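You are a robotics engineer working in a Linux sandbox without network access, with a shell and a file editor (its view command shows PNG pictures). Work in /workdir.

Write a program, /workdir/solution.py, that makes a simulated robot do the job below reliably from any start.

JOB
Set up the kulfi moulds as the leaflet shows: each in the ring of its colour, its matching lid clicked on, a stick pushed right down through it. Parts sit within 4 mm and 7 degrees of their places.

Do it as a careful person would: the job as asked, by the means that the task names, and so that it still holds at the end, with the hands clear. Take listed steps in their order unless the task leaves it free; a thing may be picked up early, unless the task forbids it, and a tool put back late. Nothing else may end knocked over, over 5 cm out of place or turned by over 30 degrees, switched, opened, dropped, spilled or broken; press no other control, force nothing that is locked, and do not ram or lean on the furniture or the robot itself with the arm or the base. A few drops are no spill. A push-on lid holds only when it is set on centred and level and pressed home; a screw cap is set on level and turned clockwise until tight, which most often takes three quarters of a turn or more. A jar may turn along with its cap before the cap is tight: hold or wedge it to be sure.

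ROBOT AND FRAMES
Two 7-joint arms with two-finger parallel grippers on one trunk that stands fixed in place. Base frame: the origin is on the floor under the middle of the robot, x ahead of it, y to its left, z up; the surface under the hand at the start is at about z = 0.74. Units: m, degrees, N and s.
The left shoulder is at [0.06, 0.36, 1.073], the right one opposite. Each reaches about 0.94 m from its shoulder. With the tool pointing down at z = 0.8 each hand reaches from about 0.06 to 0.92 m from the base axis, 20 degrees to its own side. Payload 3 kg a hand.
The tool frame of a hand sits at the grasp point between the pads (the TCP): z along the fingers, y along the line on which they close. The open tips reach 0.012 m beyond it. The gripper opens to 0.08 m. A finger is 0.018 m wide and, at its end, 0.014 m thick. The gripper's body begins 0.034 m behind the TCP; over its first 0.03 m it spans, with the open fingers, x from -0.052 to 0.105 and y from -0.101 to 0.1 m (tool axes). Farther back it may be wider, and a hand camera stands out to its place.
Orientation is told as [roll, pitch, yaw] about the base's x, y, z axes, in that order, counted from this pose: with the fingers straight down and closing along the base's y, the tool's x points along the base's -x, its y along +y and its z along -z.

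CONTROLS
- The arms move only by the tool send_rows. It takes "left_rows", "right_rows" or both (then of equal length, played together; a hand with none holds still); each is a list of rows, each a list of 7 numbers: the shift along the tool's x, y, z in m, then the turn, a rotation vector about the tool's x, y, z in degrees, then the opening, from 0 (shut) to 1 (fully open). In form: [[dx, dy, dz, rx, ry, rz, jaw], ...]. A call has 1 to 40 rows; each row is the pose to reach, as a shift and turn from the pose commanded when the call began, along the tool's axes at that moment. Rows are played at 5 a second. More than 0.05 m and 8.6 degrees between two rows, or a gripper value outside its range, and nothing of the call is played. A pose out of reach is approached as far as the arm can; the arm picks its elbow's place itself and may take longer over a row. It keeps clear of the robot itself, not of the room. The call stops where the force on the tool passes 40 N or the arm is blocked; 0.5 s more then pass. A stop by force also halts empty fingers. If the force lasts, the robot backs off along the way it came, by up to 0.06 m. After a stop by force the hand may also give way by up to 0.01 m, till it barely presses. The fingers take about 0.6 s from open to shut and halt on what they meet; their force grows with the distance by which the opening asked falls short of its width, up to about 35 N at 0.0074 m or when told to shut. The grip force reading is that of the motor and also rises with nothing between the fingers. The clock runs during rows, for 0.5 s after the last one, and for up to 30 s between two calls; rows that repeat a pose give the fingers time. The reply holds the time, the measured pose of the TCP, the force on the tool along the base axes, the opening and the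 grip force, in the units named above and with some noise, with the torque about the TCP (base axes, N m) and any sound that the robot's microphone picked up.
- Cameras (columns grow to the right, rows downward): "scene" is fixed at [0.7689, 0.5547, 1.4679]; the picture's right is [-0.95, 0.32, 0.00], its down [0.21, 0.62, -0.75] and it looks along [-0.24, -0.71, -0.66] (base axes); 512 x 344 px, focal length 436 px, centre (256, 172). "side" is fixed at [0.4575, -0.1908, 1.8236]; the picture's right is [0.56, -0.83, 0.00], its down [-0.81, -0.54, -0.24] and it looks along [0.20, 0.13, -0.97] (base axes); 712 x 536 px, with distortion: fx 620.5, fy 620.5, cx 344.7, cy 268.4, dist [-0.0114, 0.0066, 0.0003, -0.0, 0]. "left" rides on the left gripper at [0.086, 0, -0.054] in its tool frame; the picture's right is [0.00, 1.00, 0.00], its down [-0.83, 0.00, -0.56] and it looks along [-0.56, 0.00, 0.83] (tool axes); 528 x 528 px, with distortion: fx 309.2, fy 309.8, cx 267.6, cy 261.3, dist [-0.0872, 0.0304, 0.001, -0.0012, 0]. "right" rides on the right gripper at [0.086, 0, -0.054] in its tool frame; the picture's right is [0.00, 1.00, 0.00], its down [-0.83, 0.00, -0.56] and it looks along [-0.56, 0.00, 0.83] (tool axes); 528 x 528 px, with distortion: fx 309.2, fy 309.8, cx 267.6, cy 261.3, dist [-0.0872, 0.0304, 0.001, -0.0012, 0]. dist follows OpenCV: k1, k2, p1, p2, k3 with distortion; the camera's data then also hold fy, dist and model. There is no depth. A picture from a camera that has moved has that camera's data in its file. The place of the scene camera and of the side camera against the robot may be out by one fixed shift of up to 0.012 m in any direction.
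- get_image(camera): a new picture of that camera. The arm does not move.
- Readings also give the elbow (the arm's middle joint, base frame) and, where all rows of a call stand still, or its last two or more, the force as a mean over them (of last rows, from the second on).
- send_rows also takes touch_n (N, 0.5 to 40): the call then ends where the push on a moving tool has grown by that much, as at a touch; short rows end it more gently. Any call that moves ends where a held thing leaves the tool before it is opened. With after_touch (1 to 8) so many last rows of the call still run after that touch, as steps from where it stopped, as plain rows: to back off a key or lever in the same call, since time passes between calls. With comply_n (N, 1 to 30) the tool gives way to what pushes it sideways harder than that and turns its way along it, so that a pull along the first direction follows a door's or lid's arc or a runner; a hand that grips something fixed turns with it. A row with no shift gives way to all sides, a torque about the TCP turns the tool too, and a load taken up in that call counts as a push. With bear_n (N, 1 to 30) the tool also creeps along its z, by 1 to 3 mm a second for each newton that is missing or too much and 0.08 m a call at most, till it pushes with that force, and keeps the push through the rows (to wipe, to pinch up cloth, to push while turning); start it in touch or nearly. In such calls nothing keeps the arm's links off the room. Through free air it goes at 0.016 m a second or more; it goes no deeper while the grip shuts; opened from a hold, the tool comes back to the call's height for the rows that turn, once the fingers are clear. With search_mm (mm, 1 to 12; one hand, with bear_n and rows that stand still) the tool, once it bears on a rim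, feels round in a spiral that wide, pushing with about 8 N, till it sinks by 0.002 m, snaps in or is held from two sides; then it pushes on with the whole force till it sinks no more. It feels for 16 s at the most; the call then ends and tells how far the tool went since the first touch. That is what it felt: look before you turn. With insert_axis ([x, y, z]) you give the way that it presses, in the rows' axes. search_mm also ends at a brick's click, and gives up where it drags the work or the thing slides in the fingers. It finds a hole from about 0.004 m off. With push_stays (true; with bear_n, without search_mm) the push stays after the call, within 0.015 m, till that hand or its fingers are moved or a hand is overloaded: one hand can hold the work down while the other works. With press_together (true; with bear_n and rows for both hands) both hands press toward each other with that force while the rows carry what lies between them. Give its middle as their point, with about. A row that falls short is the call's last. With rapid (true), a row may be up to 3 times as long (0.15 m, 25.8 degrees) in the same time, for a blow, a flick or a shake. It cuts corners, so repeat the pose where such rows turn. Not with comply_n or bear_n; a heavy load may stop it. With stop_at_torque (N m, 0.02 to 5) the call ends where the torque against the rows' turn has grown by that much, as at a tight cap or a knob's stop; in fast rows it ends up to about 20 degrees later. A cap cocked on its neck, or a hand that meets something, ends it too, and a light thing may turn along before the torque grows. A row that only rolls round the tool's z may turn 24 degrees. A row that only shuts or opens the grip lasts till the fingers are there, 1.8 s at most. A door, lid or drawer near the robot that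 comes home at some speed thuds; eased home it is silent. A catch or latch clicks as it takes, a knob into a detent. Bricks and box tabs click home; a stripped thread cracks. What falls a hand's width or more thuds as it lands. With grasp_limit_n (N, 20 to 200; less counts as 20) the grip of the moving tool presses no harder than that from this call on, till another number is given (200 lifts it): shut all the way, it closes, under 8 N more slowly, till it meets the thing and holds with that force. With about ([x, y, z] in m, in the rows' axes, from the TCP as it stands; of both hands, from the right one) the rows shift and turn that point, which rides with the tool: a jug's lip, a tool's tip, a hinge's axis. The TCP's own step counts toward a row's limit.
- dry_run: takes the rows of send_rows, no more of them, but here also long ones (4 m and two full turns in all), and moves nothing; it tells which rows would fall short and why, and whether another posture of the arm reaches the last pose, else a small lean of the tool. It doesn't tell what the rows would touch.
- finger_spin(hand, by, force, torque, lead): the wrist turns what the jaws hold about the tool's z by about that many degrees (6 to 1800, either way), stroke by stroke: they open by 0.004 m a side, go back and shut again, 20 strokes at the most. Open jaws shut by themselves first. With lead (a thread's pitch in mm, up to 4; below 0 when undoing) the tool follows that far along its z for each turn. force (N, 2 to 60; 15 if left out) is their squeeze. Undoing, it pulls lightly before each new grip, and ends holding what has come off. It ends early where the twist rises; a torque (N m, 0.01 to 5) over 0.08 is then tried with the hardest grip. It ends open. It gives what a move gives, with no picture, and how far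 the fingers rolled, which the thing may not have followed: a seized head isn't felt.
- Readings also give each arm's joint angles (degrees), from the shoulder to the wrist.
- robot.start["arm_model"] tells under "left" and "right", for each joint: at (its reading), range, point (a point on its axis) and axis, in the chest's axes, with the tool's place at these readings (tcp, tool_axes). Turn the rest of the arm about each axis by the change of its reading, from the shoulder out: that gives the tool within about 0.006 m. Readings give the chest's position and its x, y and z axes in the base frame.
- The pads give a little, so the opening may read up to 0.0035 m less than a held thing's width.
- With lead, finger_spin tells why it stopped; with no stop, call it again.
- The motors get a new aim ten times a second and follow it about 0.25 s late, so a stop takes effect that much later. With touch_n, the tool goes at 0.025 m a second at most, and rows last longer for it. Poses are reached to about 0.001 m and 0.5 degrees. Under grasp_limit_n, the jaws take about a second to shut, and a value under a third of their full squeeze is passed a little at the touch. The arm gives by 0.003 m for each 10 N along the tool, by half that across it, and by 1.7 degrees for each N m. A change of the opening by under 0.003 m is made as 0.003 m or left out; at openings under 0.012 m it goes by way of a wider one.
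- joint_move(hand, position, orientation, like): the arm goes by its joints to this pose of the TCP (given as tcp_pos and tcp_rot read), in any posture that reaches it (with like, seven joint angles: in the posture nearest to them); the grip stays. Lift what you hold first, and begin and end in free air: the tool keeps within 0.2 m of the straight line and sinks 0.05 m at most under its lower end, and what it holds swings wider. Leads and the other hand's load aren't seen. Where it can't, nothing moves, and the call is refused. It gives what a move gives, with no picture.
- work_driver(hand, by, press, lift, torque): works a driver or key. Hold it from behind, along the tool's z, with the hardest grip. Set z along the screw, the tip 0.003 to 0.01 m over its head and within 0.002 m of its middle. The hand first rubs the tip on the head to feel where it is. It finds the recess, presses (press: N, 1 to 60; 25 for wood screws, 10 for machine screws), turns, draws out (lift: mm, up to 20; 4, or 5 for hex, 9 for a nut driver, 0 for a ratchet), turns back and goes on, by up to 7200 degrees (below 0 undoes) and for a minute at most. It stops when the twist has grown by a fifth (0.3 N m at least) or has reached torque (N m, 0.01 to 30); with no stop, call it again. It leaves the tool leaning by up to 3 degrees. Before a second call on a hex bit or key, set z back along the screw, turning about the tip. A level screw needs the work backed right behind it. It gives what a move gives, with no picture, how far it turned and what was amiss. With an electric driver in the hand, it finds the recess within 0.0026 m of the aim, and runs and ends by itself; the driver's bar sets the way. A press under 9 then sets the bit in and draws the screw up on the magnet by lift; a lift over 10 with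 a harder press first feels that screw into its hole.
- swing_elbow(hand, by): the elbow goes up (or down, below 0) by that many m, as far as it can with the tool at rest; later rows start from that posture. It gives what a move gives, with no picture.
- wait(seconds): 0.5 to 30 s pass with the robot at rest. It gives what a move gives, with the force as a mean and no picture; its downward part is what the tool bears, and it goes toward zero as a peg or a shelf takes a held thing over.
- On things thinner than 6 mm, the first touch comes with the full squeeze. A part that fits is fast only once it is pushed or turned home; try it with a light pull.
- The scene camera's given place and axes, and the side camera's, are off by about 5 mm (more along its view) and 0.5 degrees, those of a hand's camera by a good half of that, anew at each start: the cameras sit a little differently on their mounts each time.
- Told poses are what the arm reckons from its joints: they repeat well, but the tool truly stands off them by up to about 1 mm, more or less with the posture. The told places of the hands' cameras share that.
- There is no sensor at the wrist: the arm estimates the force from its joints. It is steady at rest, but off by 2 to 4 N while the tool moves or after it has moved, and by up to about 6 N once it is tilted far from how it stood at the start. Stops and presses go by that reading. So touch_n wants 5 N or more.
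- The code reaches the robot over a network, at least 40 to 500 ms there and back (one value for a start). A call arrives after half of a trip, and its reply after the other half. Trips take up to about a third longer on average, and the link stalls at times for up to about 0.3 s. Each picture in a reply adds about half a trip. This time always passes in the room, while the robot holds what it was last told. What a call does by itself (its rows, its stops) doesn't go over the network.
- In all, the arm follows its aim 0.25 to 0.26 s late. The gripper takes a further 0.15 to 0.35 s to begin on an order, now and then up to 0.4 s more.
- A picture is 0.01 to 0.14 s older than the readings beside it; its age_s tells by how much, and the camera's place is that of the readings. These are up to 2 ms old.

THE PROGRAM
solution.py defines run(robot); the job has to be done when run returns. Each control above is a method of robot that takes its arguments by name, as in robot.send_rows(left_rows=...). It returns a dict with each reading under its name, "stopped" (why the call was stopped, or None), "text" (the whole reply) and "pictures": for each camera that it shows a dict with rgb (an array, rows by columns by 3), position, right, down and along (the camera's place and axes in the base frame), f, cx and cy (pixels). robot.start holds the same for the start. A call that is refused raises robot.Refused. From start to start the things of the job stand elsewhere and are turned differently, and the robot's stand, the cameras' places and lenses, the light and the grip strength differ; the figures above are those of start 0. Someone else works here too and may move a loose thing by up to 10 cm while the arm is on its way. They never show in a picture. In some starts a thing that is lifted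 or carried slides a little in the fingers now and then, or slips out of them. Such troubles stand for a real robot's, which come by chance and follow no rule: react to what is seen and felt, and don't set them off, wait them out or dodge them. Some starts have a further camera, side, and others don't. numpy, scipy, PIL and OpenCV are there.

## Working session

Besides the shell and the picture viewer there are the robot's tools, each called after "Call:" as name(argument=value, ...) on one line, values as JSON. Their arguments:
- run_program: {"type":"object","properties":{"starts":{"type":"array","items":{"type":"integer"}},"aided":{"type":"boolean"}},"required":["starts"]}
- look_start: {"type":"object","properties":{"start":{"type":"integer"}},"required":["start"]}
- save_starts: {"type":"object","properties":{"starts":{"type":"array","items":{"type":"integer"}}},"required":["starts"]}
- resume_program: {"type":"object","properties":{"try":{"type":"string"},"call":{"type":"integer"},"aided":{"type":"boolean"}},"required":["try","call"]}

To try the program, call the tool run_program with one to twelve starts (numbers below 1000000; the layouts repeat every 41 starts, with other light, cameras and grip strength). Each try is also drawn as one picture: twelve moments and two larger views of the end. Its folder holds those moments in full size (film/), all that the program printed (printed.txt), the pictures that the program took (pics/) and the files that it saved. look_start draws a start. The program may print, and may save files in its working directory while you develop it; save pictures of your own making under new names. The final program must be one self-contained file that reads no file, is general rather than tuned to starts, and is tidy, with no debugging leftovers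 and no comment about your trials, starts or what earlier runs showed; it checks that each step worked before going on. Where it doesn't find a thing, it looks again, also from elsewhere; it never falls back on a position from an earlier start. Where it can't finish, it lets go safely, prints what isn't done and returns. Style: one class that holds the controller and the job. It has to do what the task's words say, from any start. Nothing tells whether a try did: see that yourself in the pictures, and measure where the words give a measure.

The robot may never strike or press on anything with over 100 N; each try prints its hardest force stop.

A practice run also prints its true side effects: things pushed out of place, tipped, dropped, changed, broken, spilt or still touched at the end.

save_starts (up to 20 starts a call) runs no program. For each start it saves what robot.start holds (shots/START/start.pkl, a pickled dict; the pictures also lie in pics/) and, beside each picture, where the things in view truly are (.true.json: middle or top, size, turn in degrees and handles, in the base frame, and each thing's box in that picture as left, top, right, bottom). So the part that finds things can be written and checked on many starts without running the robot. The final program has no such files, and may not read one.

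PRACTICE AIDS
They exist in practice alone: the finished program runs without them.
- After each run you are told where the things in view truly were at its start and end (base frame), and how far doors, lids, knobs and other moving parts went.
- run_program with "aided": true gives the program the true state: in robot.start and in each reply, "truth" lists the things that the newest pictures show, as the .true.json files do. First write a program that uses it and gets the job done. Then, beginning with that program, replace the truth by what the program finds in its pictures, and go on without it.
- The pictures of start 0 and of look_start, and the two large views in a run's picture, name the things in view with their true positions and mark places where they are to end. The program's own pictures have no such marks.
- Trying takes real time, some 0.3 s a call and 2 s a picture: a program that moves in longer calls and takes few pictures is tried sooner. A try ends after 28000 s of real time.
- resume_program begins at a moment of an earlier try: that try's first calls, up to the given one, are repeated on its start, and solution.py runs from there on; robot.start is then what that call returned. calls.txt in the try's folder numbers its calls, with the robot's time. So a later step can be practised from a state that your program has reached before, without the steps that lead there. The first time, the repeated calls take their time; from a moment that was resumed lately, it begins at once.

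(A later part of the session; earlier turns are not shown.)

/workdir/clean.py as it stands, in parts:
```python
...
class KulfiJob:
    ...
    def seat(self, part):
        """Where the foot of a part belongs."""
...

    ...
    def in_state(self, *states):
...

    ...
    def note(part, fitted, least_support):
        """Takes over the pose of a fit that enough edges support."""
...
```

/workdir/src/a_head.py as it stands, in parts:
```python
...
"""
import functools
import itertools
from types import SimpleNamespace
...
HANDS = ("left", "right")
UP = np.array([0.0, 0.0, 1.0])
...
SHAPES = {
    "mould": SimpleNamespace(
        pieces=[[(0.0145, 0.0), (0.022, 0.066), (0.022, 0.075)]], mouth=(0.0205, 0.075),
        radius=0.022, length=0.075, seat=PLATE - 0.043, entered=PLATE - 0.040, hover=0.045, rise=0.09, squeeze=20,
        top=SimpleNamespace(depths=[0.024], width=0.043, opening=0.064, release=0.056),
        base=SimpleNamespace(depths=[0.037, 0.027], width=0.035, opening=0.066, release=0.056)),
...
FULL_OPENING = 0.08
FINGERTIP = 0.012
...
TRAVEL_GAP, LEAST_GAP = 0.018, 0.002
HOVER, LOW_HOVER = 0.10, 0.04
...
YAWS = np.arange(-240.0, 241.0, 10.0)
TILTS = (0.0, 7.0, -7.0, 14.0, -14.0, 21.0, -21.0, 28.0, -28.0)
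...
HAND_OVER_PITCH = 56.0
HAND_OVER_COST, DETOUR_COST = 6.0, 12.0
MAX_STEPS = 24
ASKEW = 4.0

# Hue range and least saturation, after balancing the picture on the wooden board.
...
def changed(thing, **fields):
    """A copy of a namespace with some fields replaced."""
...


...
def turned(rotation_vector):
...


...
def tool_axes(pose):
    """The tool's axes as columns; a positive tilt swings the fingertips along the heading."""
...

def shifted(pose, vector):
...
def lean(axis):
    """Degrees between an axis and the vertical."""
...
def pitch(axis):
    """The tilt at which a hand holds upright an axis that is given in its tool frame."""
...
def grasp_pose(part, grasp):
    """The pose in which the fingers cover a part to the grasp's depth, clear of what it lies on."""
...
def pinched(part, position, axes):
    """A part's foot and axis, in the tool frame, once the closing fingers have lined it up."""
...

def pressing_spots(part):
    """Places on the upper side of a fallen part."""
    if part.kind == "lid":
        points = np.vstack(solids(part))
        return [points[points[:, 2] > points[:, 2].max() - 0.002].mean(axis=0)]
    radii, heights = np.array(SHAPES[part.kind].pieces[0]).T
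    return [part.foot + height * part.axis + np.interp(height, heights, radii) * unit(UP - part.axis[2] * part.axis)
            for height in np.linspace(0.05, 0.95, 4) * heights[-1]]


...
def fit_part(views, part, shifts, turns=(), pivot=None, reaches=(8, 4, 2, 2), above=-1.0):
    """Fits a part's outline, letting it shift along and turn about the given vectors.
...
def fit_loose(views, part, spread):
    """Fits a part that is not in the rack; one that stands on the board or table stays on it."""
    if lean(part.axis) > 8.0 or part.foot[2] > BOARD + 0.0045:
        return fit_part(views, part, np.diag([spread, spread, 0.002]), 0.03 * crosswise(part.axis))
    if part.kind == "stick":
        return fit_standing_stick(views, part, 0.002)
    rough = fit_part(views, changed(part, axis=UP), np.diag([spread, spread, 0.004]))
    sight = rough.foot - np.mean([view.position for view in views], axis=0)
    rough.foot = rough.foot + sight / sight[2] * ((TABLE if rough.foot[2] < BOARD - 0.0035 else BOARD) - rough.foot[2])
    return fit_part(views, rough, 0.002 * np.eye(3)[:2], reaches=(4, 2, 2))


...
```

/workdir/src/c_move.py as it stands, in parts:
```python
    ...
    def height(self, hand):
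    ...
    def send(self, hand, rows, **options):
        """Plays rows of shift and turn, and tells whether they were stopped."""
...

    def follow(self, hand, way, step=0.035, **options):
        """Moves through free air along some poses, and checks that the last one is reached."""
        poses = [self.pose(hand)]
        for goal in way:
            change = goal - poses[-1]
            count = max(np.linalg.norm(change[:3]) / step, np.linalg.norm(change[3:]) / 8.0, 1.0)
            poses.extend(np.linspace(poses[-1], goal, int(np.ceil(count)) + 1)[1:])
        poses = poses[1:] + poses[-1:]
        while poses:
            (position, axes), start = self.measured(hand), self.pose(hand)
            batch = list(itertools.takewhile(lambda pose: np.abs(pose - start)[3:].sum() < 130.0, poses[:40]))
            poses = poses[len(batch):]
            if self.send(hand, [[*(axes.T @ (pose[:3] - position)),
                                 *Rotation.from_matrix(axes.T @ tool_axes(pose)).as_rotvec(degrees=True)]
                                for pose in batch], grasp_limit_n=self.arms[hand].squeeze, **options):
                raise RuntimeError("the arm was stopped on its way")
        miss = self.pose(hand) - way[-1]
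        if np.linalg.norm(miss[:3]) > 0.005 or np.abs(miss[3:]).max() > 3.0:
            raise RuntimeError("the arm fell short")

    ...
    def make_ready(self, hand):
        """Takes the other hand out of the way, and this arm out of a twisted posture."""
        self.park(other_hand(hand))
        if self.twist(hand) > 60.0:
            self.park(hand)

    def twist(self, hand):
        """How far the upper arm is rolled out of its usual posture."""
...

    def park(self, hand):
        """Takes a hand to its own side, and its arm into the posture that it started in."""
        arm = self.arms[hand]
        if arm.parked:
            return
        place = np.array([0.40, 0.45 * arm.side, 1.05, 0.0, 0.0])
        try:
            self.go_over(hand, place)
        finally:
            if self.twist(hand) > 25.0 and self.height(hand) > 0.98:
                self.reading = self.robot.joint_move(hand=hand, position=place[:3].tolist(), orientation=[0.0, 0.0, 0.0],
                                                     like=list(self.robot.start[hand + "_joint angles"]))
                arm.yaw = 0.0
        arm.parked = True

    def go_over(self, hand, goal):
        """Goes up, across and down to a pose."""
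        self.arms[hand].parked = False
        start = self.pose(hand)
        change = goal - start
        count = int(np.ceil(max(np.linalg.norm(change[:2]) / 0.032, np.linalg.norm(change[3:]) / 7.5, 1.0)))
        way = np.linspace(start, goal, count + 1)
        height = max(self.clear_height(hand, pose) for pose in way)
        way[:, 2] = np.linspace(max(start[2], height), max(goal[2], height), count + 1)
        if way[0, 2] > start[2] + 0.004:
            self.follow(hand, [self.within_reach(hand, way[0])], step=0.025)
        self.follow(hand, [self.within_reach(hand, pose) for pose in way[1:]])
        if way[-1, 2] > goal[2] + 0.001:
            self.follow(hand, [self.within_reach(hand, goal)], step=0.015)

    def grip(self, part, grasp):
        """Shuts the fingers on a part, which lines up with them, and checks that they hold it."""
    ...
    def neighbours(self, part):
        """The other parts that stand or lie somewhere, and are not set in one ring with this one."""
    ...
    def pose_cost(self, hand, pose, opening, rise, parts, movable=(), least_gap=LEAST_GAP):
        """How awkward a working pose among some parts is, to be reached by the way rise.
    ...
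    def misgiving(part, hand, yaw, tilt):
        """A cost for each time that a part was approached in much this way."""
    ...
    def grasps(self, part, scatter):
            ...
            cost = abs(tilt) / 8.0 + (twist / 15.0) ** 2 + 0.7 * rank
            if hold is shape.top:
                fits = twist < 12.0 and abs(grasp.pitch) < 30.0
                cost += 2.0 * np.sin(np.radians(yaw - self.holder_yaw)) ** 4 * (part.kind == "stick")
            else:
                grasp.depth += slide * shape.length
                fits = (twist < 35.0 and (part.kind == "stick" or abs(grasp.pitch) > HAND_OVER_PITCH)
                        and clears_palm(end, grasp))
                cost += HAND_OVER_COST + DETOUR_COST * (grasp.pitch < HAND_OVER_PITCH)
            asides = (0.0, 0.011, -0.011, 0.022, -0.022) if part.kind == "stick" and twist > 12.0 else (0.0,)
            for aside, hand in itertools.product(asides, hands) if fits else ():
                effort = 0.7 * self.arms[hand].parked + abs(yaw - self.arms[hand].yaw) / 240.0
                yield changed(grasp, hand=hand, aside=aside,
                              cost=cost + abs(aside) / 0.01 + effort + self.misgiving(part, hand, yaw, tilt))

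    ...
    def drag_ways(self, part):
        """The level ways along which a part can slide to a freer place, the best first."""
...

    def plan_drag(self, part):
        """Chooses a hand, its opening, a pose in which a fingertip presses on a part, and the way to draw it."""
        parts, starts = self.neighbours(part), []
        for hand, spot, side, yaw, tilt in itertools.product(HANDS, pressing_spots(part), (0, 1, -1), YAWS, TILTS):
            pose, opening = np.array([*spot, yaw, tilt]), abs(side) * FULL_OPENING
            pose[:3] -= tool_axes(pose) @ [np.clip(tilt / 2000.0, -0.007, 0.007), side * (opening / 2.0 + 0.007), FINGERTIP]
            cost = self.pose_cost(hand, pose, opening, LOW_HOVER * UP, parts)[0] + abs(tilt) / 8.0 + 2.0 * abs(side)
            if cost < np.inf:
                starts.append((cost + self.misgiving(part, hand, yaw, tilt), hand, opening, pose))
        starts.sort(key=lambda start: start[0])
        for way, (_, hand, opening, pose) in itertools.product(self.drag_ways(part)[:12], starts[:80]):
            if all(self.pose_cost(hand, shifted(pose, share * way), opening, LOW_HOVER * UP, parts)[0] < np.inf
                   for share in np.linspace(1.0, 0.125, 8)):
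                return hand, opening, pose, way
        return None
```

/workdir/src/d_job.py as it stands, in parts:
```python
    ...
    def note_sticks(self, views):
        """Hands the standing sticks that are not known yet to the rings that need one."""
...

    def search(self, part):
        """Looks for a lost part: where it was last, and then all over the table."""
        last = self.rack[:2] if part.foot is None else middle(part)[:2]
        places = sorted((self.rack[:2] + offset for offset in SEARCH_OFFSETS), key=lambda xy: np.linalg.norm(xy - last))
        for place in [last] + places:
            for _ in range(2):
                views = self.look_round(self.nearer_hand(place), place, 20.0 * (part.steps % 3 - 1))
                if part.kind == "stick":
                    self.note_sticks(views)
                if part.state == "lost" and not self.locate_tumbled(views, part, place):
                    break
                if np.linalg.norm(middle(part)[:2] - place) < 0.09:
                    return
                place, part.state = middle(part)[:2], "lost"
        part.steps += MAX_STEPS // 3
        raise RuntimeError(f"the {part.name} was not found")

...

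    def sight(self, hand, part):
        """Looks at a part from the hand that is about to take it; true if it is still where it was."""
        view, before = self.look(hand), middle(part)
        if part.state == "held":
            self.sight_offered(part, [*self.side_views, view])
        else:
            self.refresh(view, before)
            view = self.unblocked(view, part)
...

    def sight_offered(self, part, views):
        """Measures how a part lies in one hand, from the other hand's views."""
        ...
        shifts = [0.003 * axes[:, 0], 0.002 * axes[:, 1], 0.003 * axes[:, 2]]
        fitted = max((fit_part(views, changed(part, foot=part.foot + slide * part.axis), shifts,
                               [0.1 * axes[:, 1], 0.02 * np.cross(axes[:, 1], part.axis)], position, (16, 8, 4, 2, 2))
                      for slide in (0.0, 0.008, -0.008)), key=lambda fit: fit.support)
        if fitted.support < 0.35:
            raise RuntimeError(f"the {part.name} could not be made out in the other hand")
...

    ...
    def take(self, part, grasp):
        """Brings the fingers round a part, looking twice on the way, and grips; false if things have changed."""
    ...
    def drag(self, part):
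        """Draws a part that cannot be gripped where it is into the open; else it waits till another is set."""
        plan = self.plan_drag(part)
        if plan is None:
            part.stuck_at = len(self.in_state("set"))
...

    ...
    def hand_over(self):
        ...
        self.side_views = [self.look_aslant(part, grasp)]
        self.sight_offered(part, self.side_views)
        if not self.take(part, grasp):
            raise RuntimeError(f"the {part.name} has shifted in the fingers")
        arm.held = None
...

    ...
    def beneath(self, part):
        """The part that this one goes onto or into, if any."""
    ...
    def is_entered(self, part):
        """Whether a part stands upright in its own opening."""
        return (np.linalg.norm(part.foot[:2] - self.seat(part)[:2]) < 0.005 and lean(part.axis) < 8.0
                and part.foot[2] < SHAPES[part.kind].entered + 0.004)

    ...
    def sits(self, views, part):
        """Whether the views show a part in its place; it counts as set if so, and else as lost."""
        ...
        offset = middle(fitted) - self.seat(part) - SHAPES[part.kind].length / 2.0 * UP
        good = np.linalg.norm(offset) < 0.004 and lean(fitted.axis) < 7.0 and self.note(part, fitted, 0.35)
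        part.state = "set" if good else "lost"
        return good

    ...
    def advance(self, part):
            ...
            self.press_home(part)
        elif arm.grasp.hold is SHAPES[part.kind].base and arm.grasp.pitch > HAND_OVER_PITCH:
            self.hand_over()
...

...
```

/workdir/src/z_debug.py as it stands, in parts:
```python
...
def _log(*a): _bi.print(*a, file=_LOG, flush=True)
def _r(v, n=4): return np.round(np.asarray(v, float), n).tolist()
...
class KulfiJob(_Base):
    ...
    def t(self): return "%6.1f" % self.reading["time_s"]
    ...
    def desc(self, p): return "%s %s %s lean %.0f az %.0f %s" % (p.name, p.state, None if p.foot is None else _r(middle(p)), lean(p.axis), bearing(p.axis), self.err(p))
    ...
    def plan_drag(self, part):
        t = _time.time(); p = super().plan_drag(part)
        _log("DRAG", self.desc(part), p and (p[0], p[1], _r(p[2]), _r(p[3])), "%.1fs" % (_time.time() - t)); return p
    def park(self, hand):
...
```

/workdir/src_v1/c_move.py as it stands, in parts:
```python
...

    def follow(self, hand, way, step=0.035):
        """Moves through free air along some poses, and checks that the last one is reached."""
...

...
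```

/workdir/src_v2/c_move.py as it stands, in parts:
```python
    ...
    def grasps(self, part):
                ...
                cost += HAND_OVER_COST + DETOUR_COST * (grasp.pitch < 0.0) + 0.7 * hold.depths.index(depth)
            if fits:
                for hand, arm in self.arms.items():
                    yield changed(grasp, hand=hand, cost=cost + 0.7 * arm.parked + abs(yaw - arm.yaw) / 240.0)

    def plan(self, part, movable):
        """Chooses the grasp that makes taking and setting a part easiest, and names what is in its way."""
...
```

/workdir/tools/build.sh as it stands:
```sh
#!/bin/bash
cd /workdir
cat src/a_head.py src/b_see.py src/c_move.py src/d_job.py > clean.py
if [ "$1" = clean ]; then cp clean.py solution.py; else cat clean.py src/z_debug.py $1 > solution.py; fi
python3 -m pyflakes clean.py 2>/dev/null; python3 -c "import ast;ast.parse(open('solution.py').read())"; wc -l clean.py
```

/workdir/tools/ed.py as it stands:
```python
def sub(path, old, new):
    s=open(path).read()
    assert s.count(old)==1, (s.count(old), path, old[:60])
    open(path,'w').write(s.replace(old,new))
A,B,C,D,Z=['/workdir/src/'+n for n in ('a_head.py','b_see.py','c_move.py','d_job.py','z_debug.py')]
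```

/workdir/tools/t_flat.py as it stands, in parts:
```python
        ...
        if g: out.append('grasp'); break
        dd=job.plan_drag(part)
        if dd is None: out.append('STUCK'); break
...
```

```bash
cd /workdir; python3 - <<'E'
exec(open('tools/ed.py').read())
# parking
s=open(C).read()
i=s.index('    def park(self, hand):'); j=s.index('    def go_over(self, hand, goal):')
s=s[:i]+'''    def park(self, hand):
        """Takes a hand to its own side."""
        arm = self.arms[hand]
        if not arm.parked:
            if self.twist(hand) > 45.0:
                self.untwist(hand)
            self.go_over(hand, np.array([0.40, 0.45 * arm.side, 1.05, 0.0, 0.0]))
            arm.parked = True

    def untwist(self, hand):
        """Brings an arm back to its usual posture, at a place where its upper arm stands upright."""
        arm = self.arms[hand]
        place = np.array([0.57, 0.40 * arm.side, 1.08, 0.0, 0.0])
        with contextlib.suppress(RuntimeError, self.robot.Refused):
            self.go_over(hand, place)
        if self.height(hand) > 0.98:
            with contextlib.suppress(self.robot.Refused):
                self.reading = self.robot.joint_move(hand=hand, position=place[:3].tolist(), orientation=[0.0, 0.0, 0.0],
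                                                     like=list(self.robot.start[hand + "_joint angles"]))
                arm.yaw = 0.0

'''+s[j:]
open(C,'w').write(s)
sub(A,"import functools\n","import contextlib\nimport functools\n")
sub(C,'''        if self.twist(hand) > 60.0:
            self.park(hand)
''','''        if self.twist(hand) > 60.0 and not self.arms[hand].held:
            self.untwist(hand)
''')
sub(C,'''            batch = list(itertools.takewhile(lambda pose: np.abs(pose - start)[3:].sum() < 130.0, poses[:40]))
            poses = poses[len(batch):]
            if self.send(hand, [[*(axes.T @ (pose[:3] - position)),
                                 *Rotation.from_matrix(axes.T @ tool_axes(pose)).as_rotvec(degrees=True)]
                                for pose in batch], grasp_limit_n=self.arms[hand].squeeze, **options):
''','''            batch = poses[:1] + list(itertools.takewhile(lambda pose: np.abs(pose - start)[3:].sum() < 130.0, poses[1:32]))
            poses = poses[len(batch):]
            rows = np.array([[*(axes.T @ (pose[:3] - position)),
                              *Rotation.from_matrix(axes.T @ tool_axes(pose)).as_rotvec(degrees=True)] for pose in batch])
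            lead_in = int(max(np.linalg.norm(rows[0, :3]) / 0.048, np.linalg.norm(rows[0, 3:]) / 8.5))
            rows = np.vstack([np.linspace(np.zeros(6), rows[0], lead_in + 2)[1:-1], rows])
            if self.send(hand, rows, grasp_limit_n=self.arms[hand].squeeze):
''')
sub(C,"def follow(self, hand, way, step=0.035, **options):","def follow(self, hand, way, step=0.035):")
# hand-over
sub(A,'''def pressing_spots(part):''','''def can_pass(kind, grip):
    """Whether a part that is held by its base offers its top end to another hand, clear of the palm."""
    return pitch(grip[1]) > HAND_OVER_PITCH and (grip[0] + SHAPES[kind].length * grip[1])[2] > -0.028


def pressing_spots(part):''')
sub(C,'''                cost += HAND_OVER_COST + DETOUR_COST * (grasp.pitch < HAND_OVER_PITCH)
''','''                if fits:
                    pose = grasp_pose(end, grasp)
                    passes = can_pass(part.kind, pinched(end, pose[:3], tool_axes(pose)))
                    cost += HAND_OVER_COST + DETOUR_COST * (not passes)
''')
sub(D,"arm.grasp.pitch > HAND_OVER_PITCH:","can_pass(part.kind, arm.grip):")
sub(D,'''        fitted = max((fit_part(views, changed(part, foot=part.foot + slide * part.axis), shifts,
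                               [0.1 * axes[:, 1], 0.02 * np.cross(axes[:, 1], part.axis)], position, (16, 8, 4, 2, 2))
                      for slide in (0.0, 0.008, -0.008)), key=lambda fit: fit.support)
''','''        swings = [turned(np.radians(angle) * axes[:, 1]) for angle in (range(-60, 61, 15) if len(views) == 1 else [0])]
        guesses = [changed(part, foot=position + swing @ (part.foot + slide * part.axis - position), axis=swing @ part.axis)
                   for swing in swings for slide in (0.0, 0.008, -0.008)]
        fitted = max((fit_part(views, guess, shifts, [0.1 * axes[:, 1], 0.02 * np.cross(axes[:, 1], guess.axis)],
                               position, (16, 8, 4, 2, 2)) for guess in guesses),
                     key=lambda fit: fit.support + 0.2 * fit.axis @ part.axis)
''')
sub(D,'''        self.sight_offered(part, self.side_views)
        if not self.take(part, grasp):
''','''        self.sight_offered(part, self.side_views)
        if abs(pitch(arm.grip[1]) - held_at) > 15.0 or not self.take(part, grasp):
''')
# own place
sub(D,'''        good = np.linalg.norm(offset) < 0.004 and lean(fitted.axis) < 7.0 and self.note(part, fitted, 0.35)
''','''        good = (np.linalg.norm(offset[:2]) < SEAT_TOLERANCE and abs(offset[2]) < 0.0035 and lean(fitted.axis) < 7.0
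                and self.note(part, fitted, 0.47))
''')
sub(D,"self.seat(part)[:2]) < 0.005 and lean","self.seat(part)[:2]) < SEAT_TOLERANCE and lean")
sub(A,"ASKEW = 4.0\n","SEAT_TOLERANCE, ASKEW = 0.0075, 4.0\n")
sub(D,'''                if part.kind == "stick":
                    self.note_sticks(views)
''','''                self.note_entered(views, part.ring)
                if part.kind == "stick":
                    self.note_sticks(views)
''')
sub(D,'''    def search(self, part):''','''    def note_entered(self, views, ring):
        """Takes note of a ring's lost parts that show in their own places, and of what must be beneath them."""
        for part in self.in_state("lost"):
            if part.ring == ring and self.sits(views, part):
                part.state, base = "loose", self.beneath(part)
                if base and base.state == "lost":
                    base.foot, base.axis, base.state = self.seat(base), UP, "set"

    def search(self, part):''')
# drag with the fingertip's edge
s=open(C).read()
i=s.index('    def plan_drag(self, part):')
s=s[:i]+'''    def plan_drag(self, part, edge=0.0):
        """Chooses a hand, its opening, a pose in which a fingertip presses on a part, and the way to draw it.

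        edge is how far from its middle the fingertip bears.
        """
        parts, starts = self.neighbours(part), []

        def cost(hand, pose, opening):
            return self.pose_cost(hand, pose, opening, LOW_HOVER * UP, parts, least_gap=LEAST_GAP / (4.0 if edge else 1.0))[0]

        for hand, spot, side, yaw, tilt in itertools.product(HANDS, pressing_spots(part), (0, 1, -1), YAWS, TILTS):
            pose, opening = np.array([*spot, yaw, tilt]), abs(side) * FULL_OPENING
            bearing_point = [edge or np.clip(tilt / 2000.0, -0.007, 0.007), side * (opening / 2.0 + 0.007), FINGERTIP]
            pose[:3] -= tool_axes(pose) @ bearing_point
            effort = abs(tilt) / 8.0 + 2.0 * abs(side) + self.misgiving(part, hand, yaw, tilt)
            starts.append((cost(hand, pose, opening) + effort, hand, opening, pose))
        starts = sorted((start for start in starts if start[0] < np.inf), key=lambda start: start[0])
        for way, (_, hand, opening, pose) in itertools.product(self.drag_ways(part)[:12], starts[:80]):
            if all(cost(hand, shifted(pose, share * way), opening) < np.inf for share in np.linspace(1.0, 0.125, 8)):
                return hand, opening, pose, way
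        return None
'''
open(C,'w').write(s)
sub(D,"        plan = self.plan_drag(part)\n","        plan = self.plan_drag(part) or self.plan_drag(part, 0.0075) or self.plan_drag(part, -0.0075)\n")
sub(Z,"def plan_drag(self, part):\n        t = _time.time(); p = super().plan_drag(part)","def plan_drag(self, part, edge=0.0):\n        t = _time.time(); p = super().plan_drag(part, edge)")
sub(Z,'_log("DRAG", self.desc(part),','_log("DRAG", edge, self.desc(part),')
sub(Z,'''    def sight(self, hand, part):''','''    def untwist(self, hand):
        q = self.reading[hand + "_joint angles"]
        try: super().untwist(hand)
        finally: _log(self.t(), "UNTWISTED", hand, _r(q, 0), "->", _r(self.reading[hand + "_joint angles"], 0))
    def sight(self, hand, part):''')
sub('tools/t_flat.py',"dd=job.plan_drag(part)","dd=job.plan_drag(part) or job.plan_drag(part,0.0075) or job.plan_drag(part,-0.0075)")
E
tools/build.sh; grep -n "follow(" src/*.py | grep -v "step=0\.0[0-9]*)$" | cut -c1-160
(timeout 560 python3 tools/t_flat.py 1 14 > /tmp/a.txt &  timeout 560 python3 tools/t_flat.py 2 14 > /tmp/b.txt; wait); cat /tmp/a.txt /tmp/b.txt | grep "d 0.13\|d 0.07\|d 0.08\|STUCK" | cut -c1-200
```

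```text
1869 clean.py
src/c_move.py:52:    def follow(self, hand, way, step=0.035):
src/c_move.py:127:        self.follow(hand, [self.within_reach(hand, pose) for pose in way[1:]])
start12 rack [0.67, -0.06] d 0.131 y 0.04 az -2 ['drag r o0.08 y180 t7 [-0.02, -0.15]', 'grasp'] 11s
start19 rack [0.62, -0.06] d 0.080 y 0.06 az 8 ['drag l o0.08 y50 t-21 [-0.0, 0.15]', 'grasp'] 24s
start19 rack [0.62, -0.06] d 0.078 y -0.05 az 3 ['drag r o0.08 y0 t-21 [0.03, -0.15]', 'grasp'] 21s
start11 rack [0.62, -0.01] d 0.089 y -0.08 az 8 ['grasp'] 2s
start14 rack [0.62, 0.04]  d 0.130 y -0.06 az 3 ['drag r o0.08 y180 t7 [-0.01, -0.15]', 'grasp'] 18s
```

```bash
cd /workdir; python3 - <<'E'
exec(open('tools/ed.py').read())
sub(C," > 60.0 and not self.arms[hand].held:"," > 60.0:")
E
tools/build.sh src/y_inject.py; df -h /workdir | tail -1; du -sh runs
```

```text
1869 clean.py
/dev/vda        252G   34G   48G  42% /
32G	runs
```

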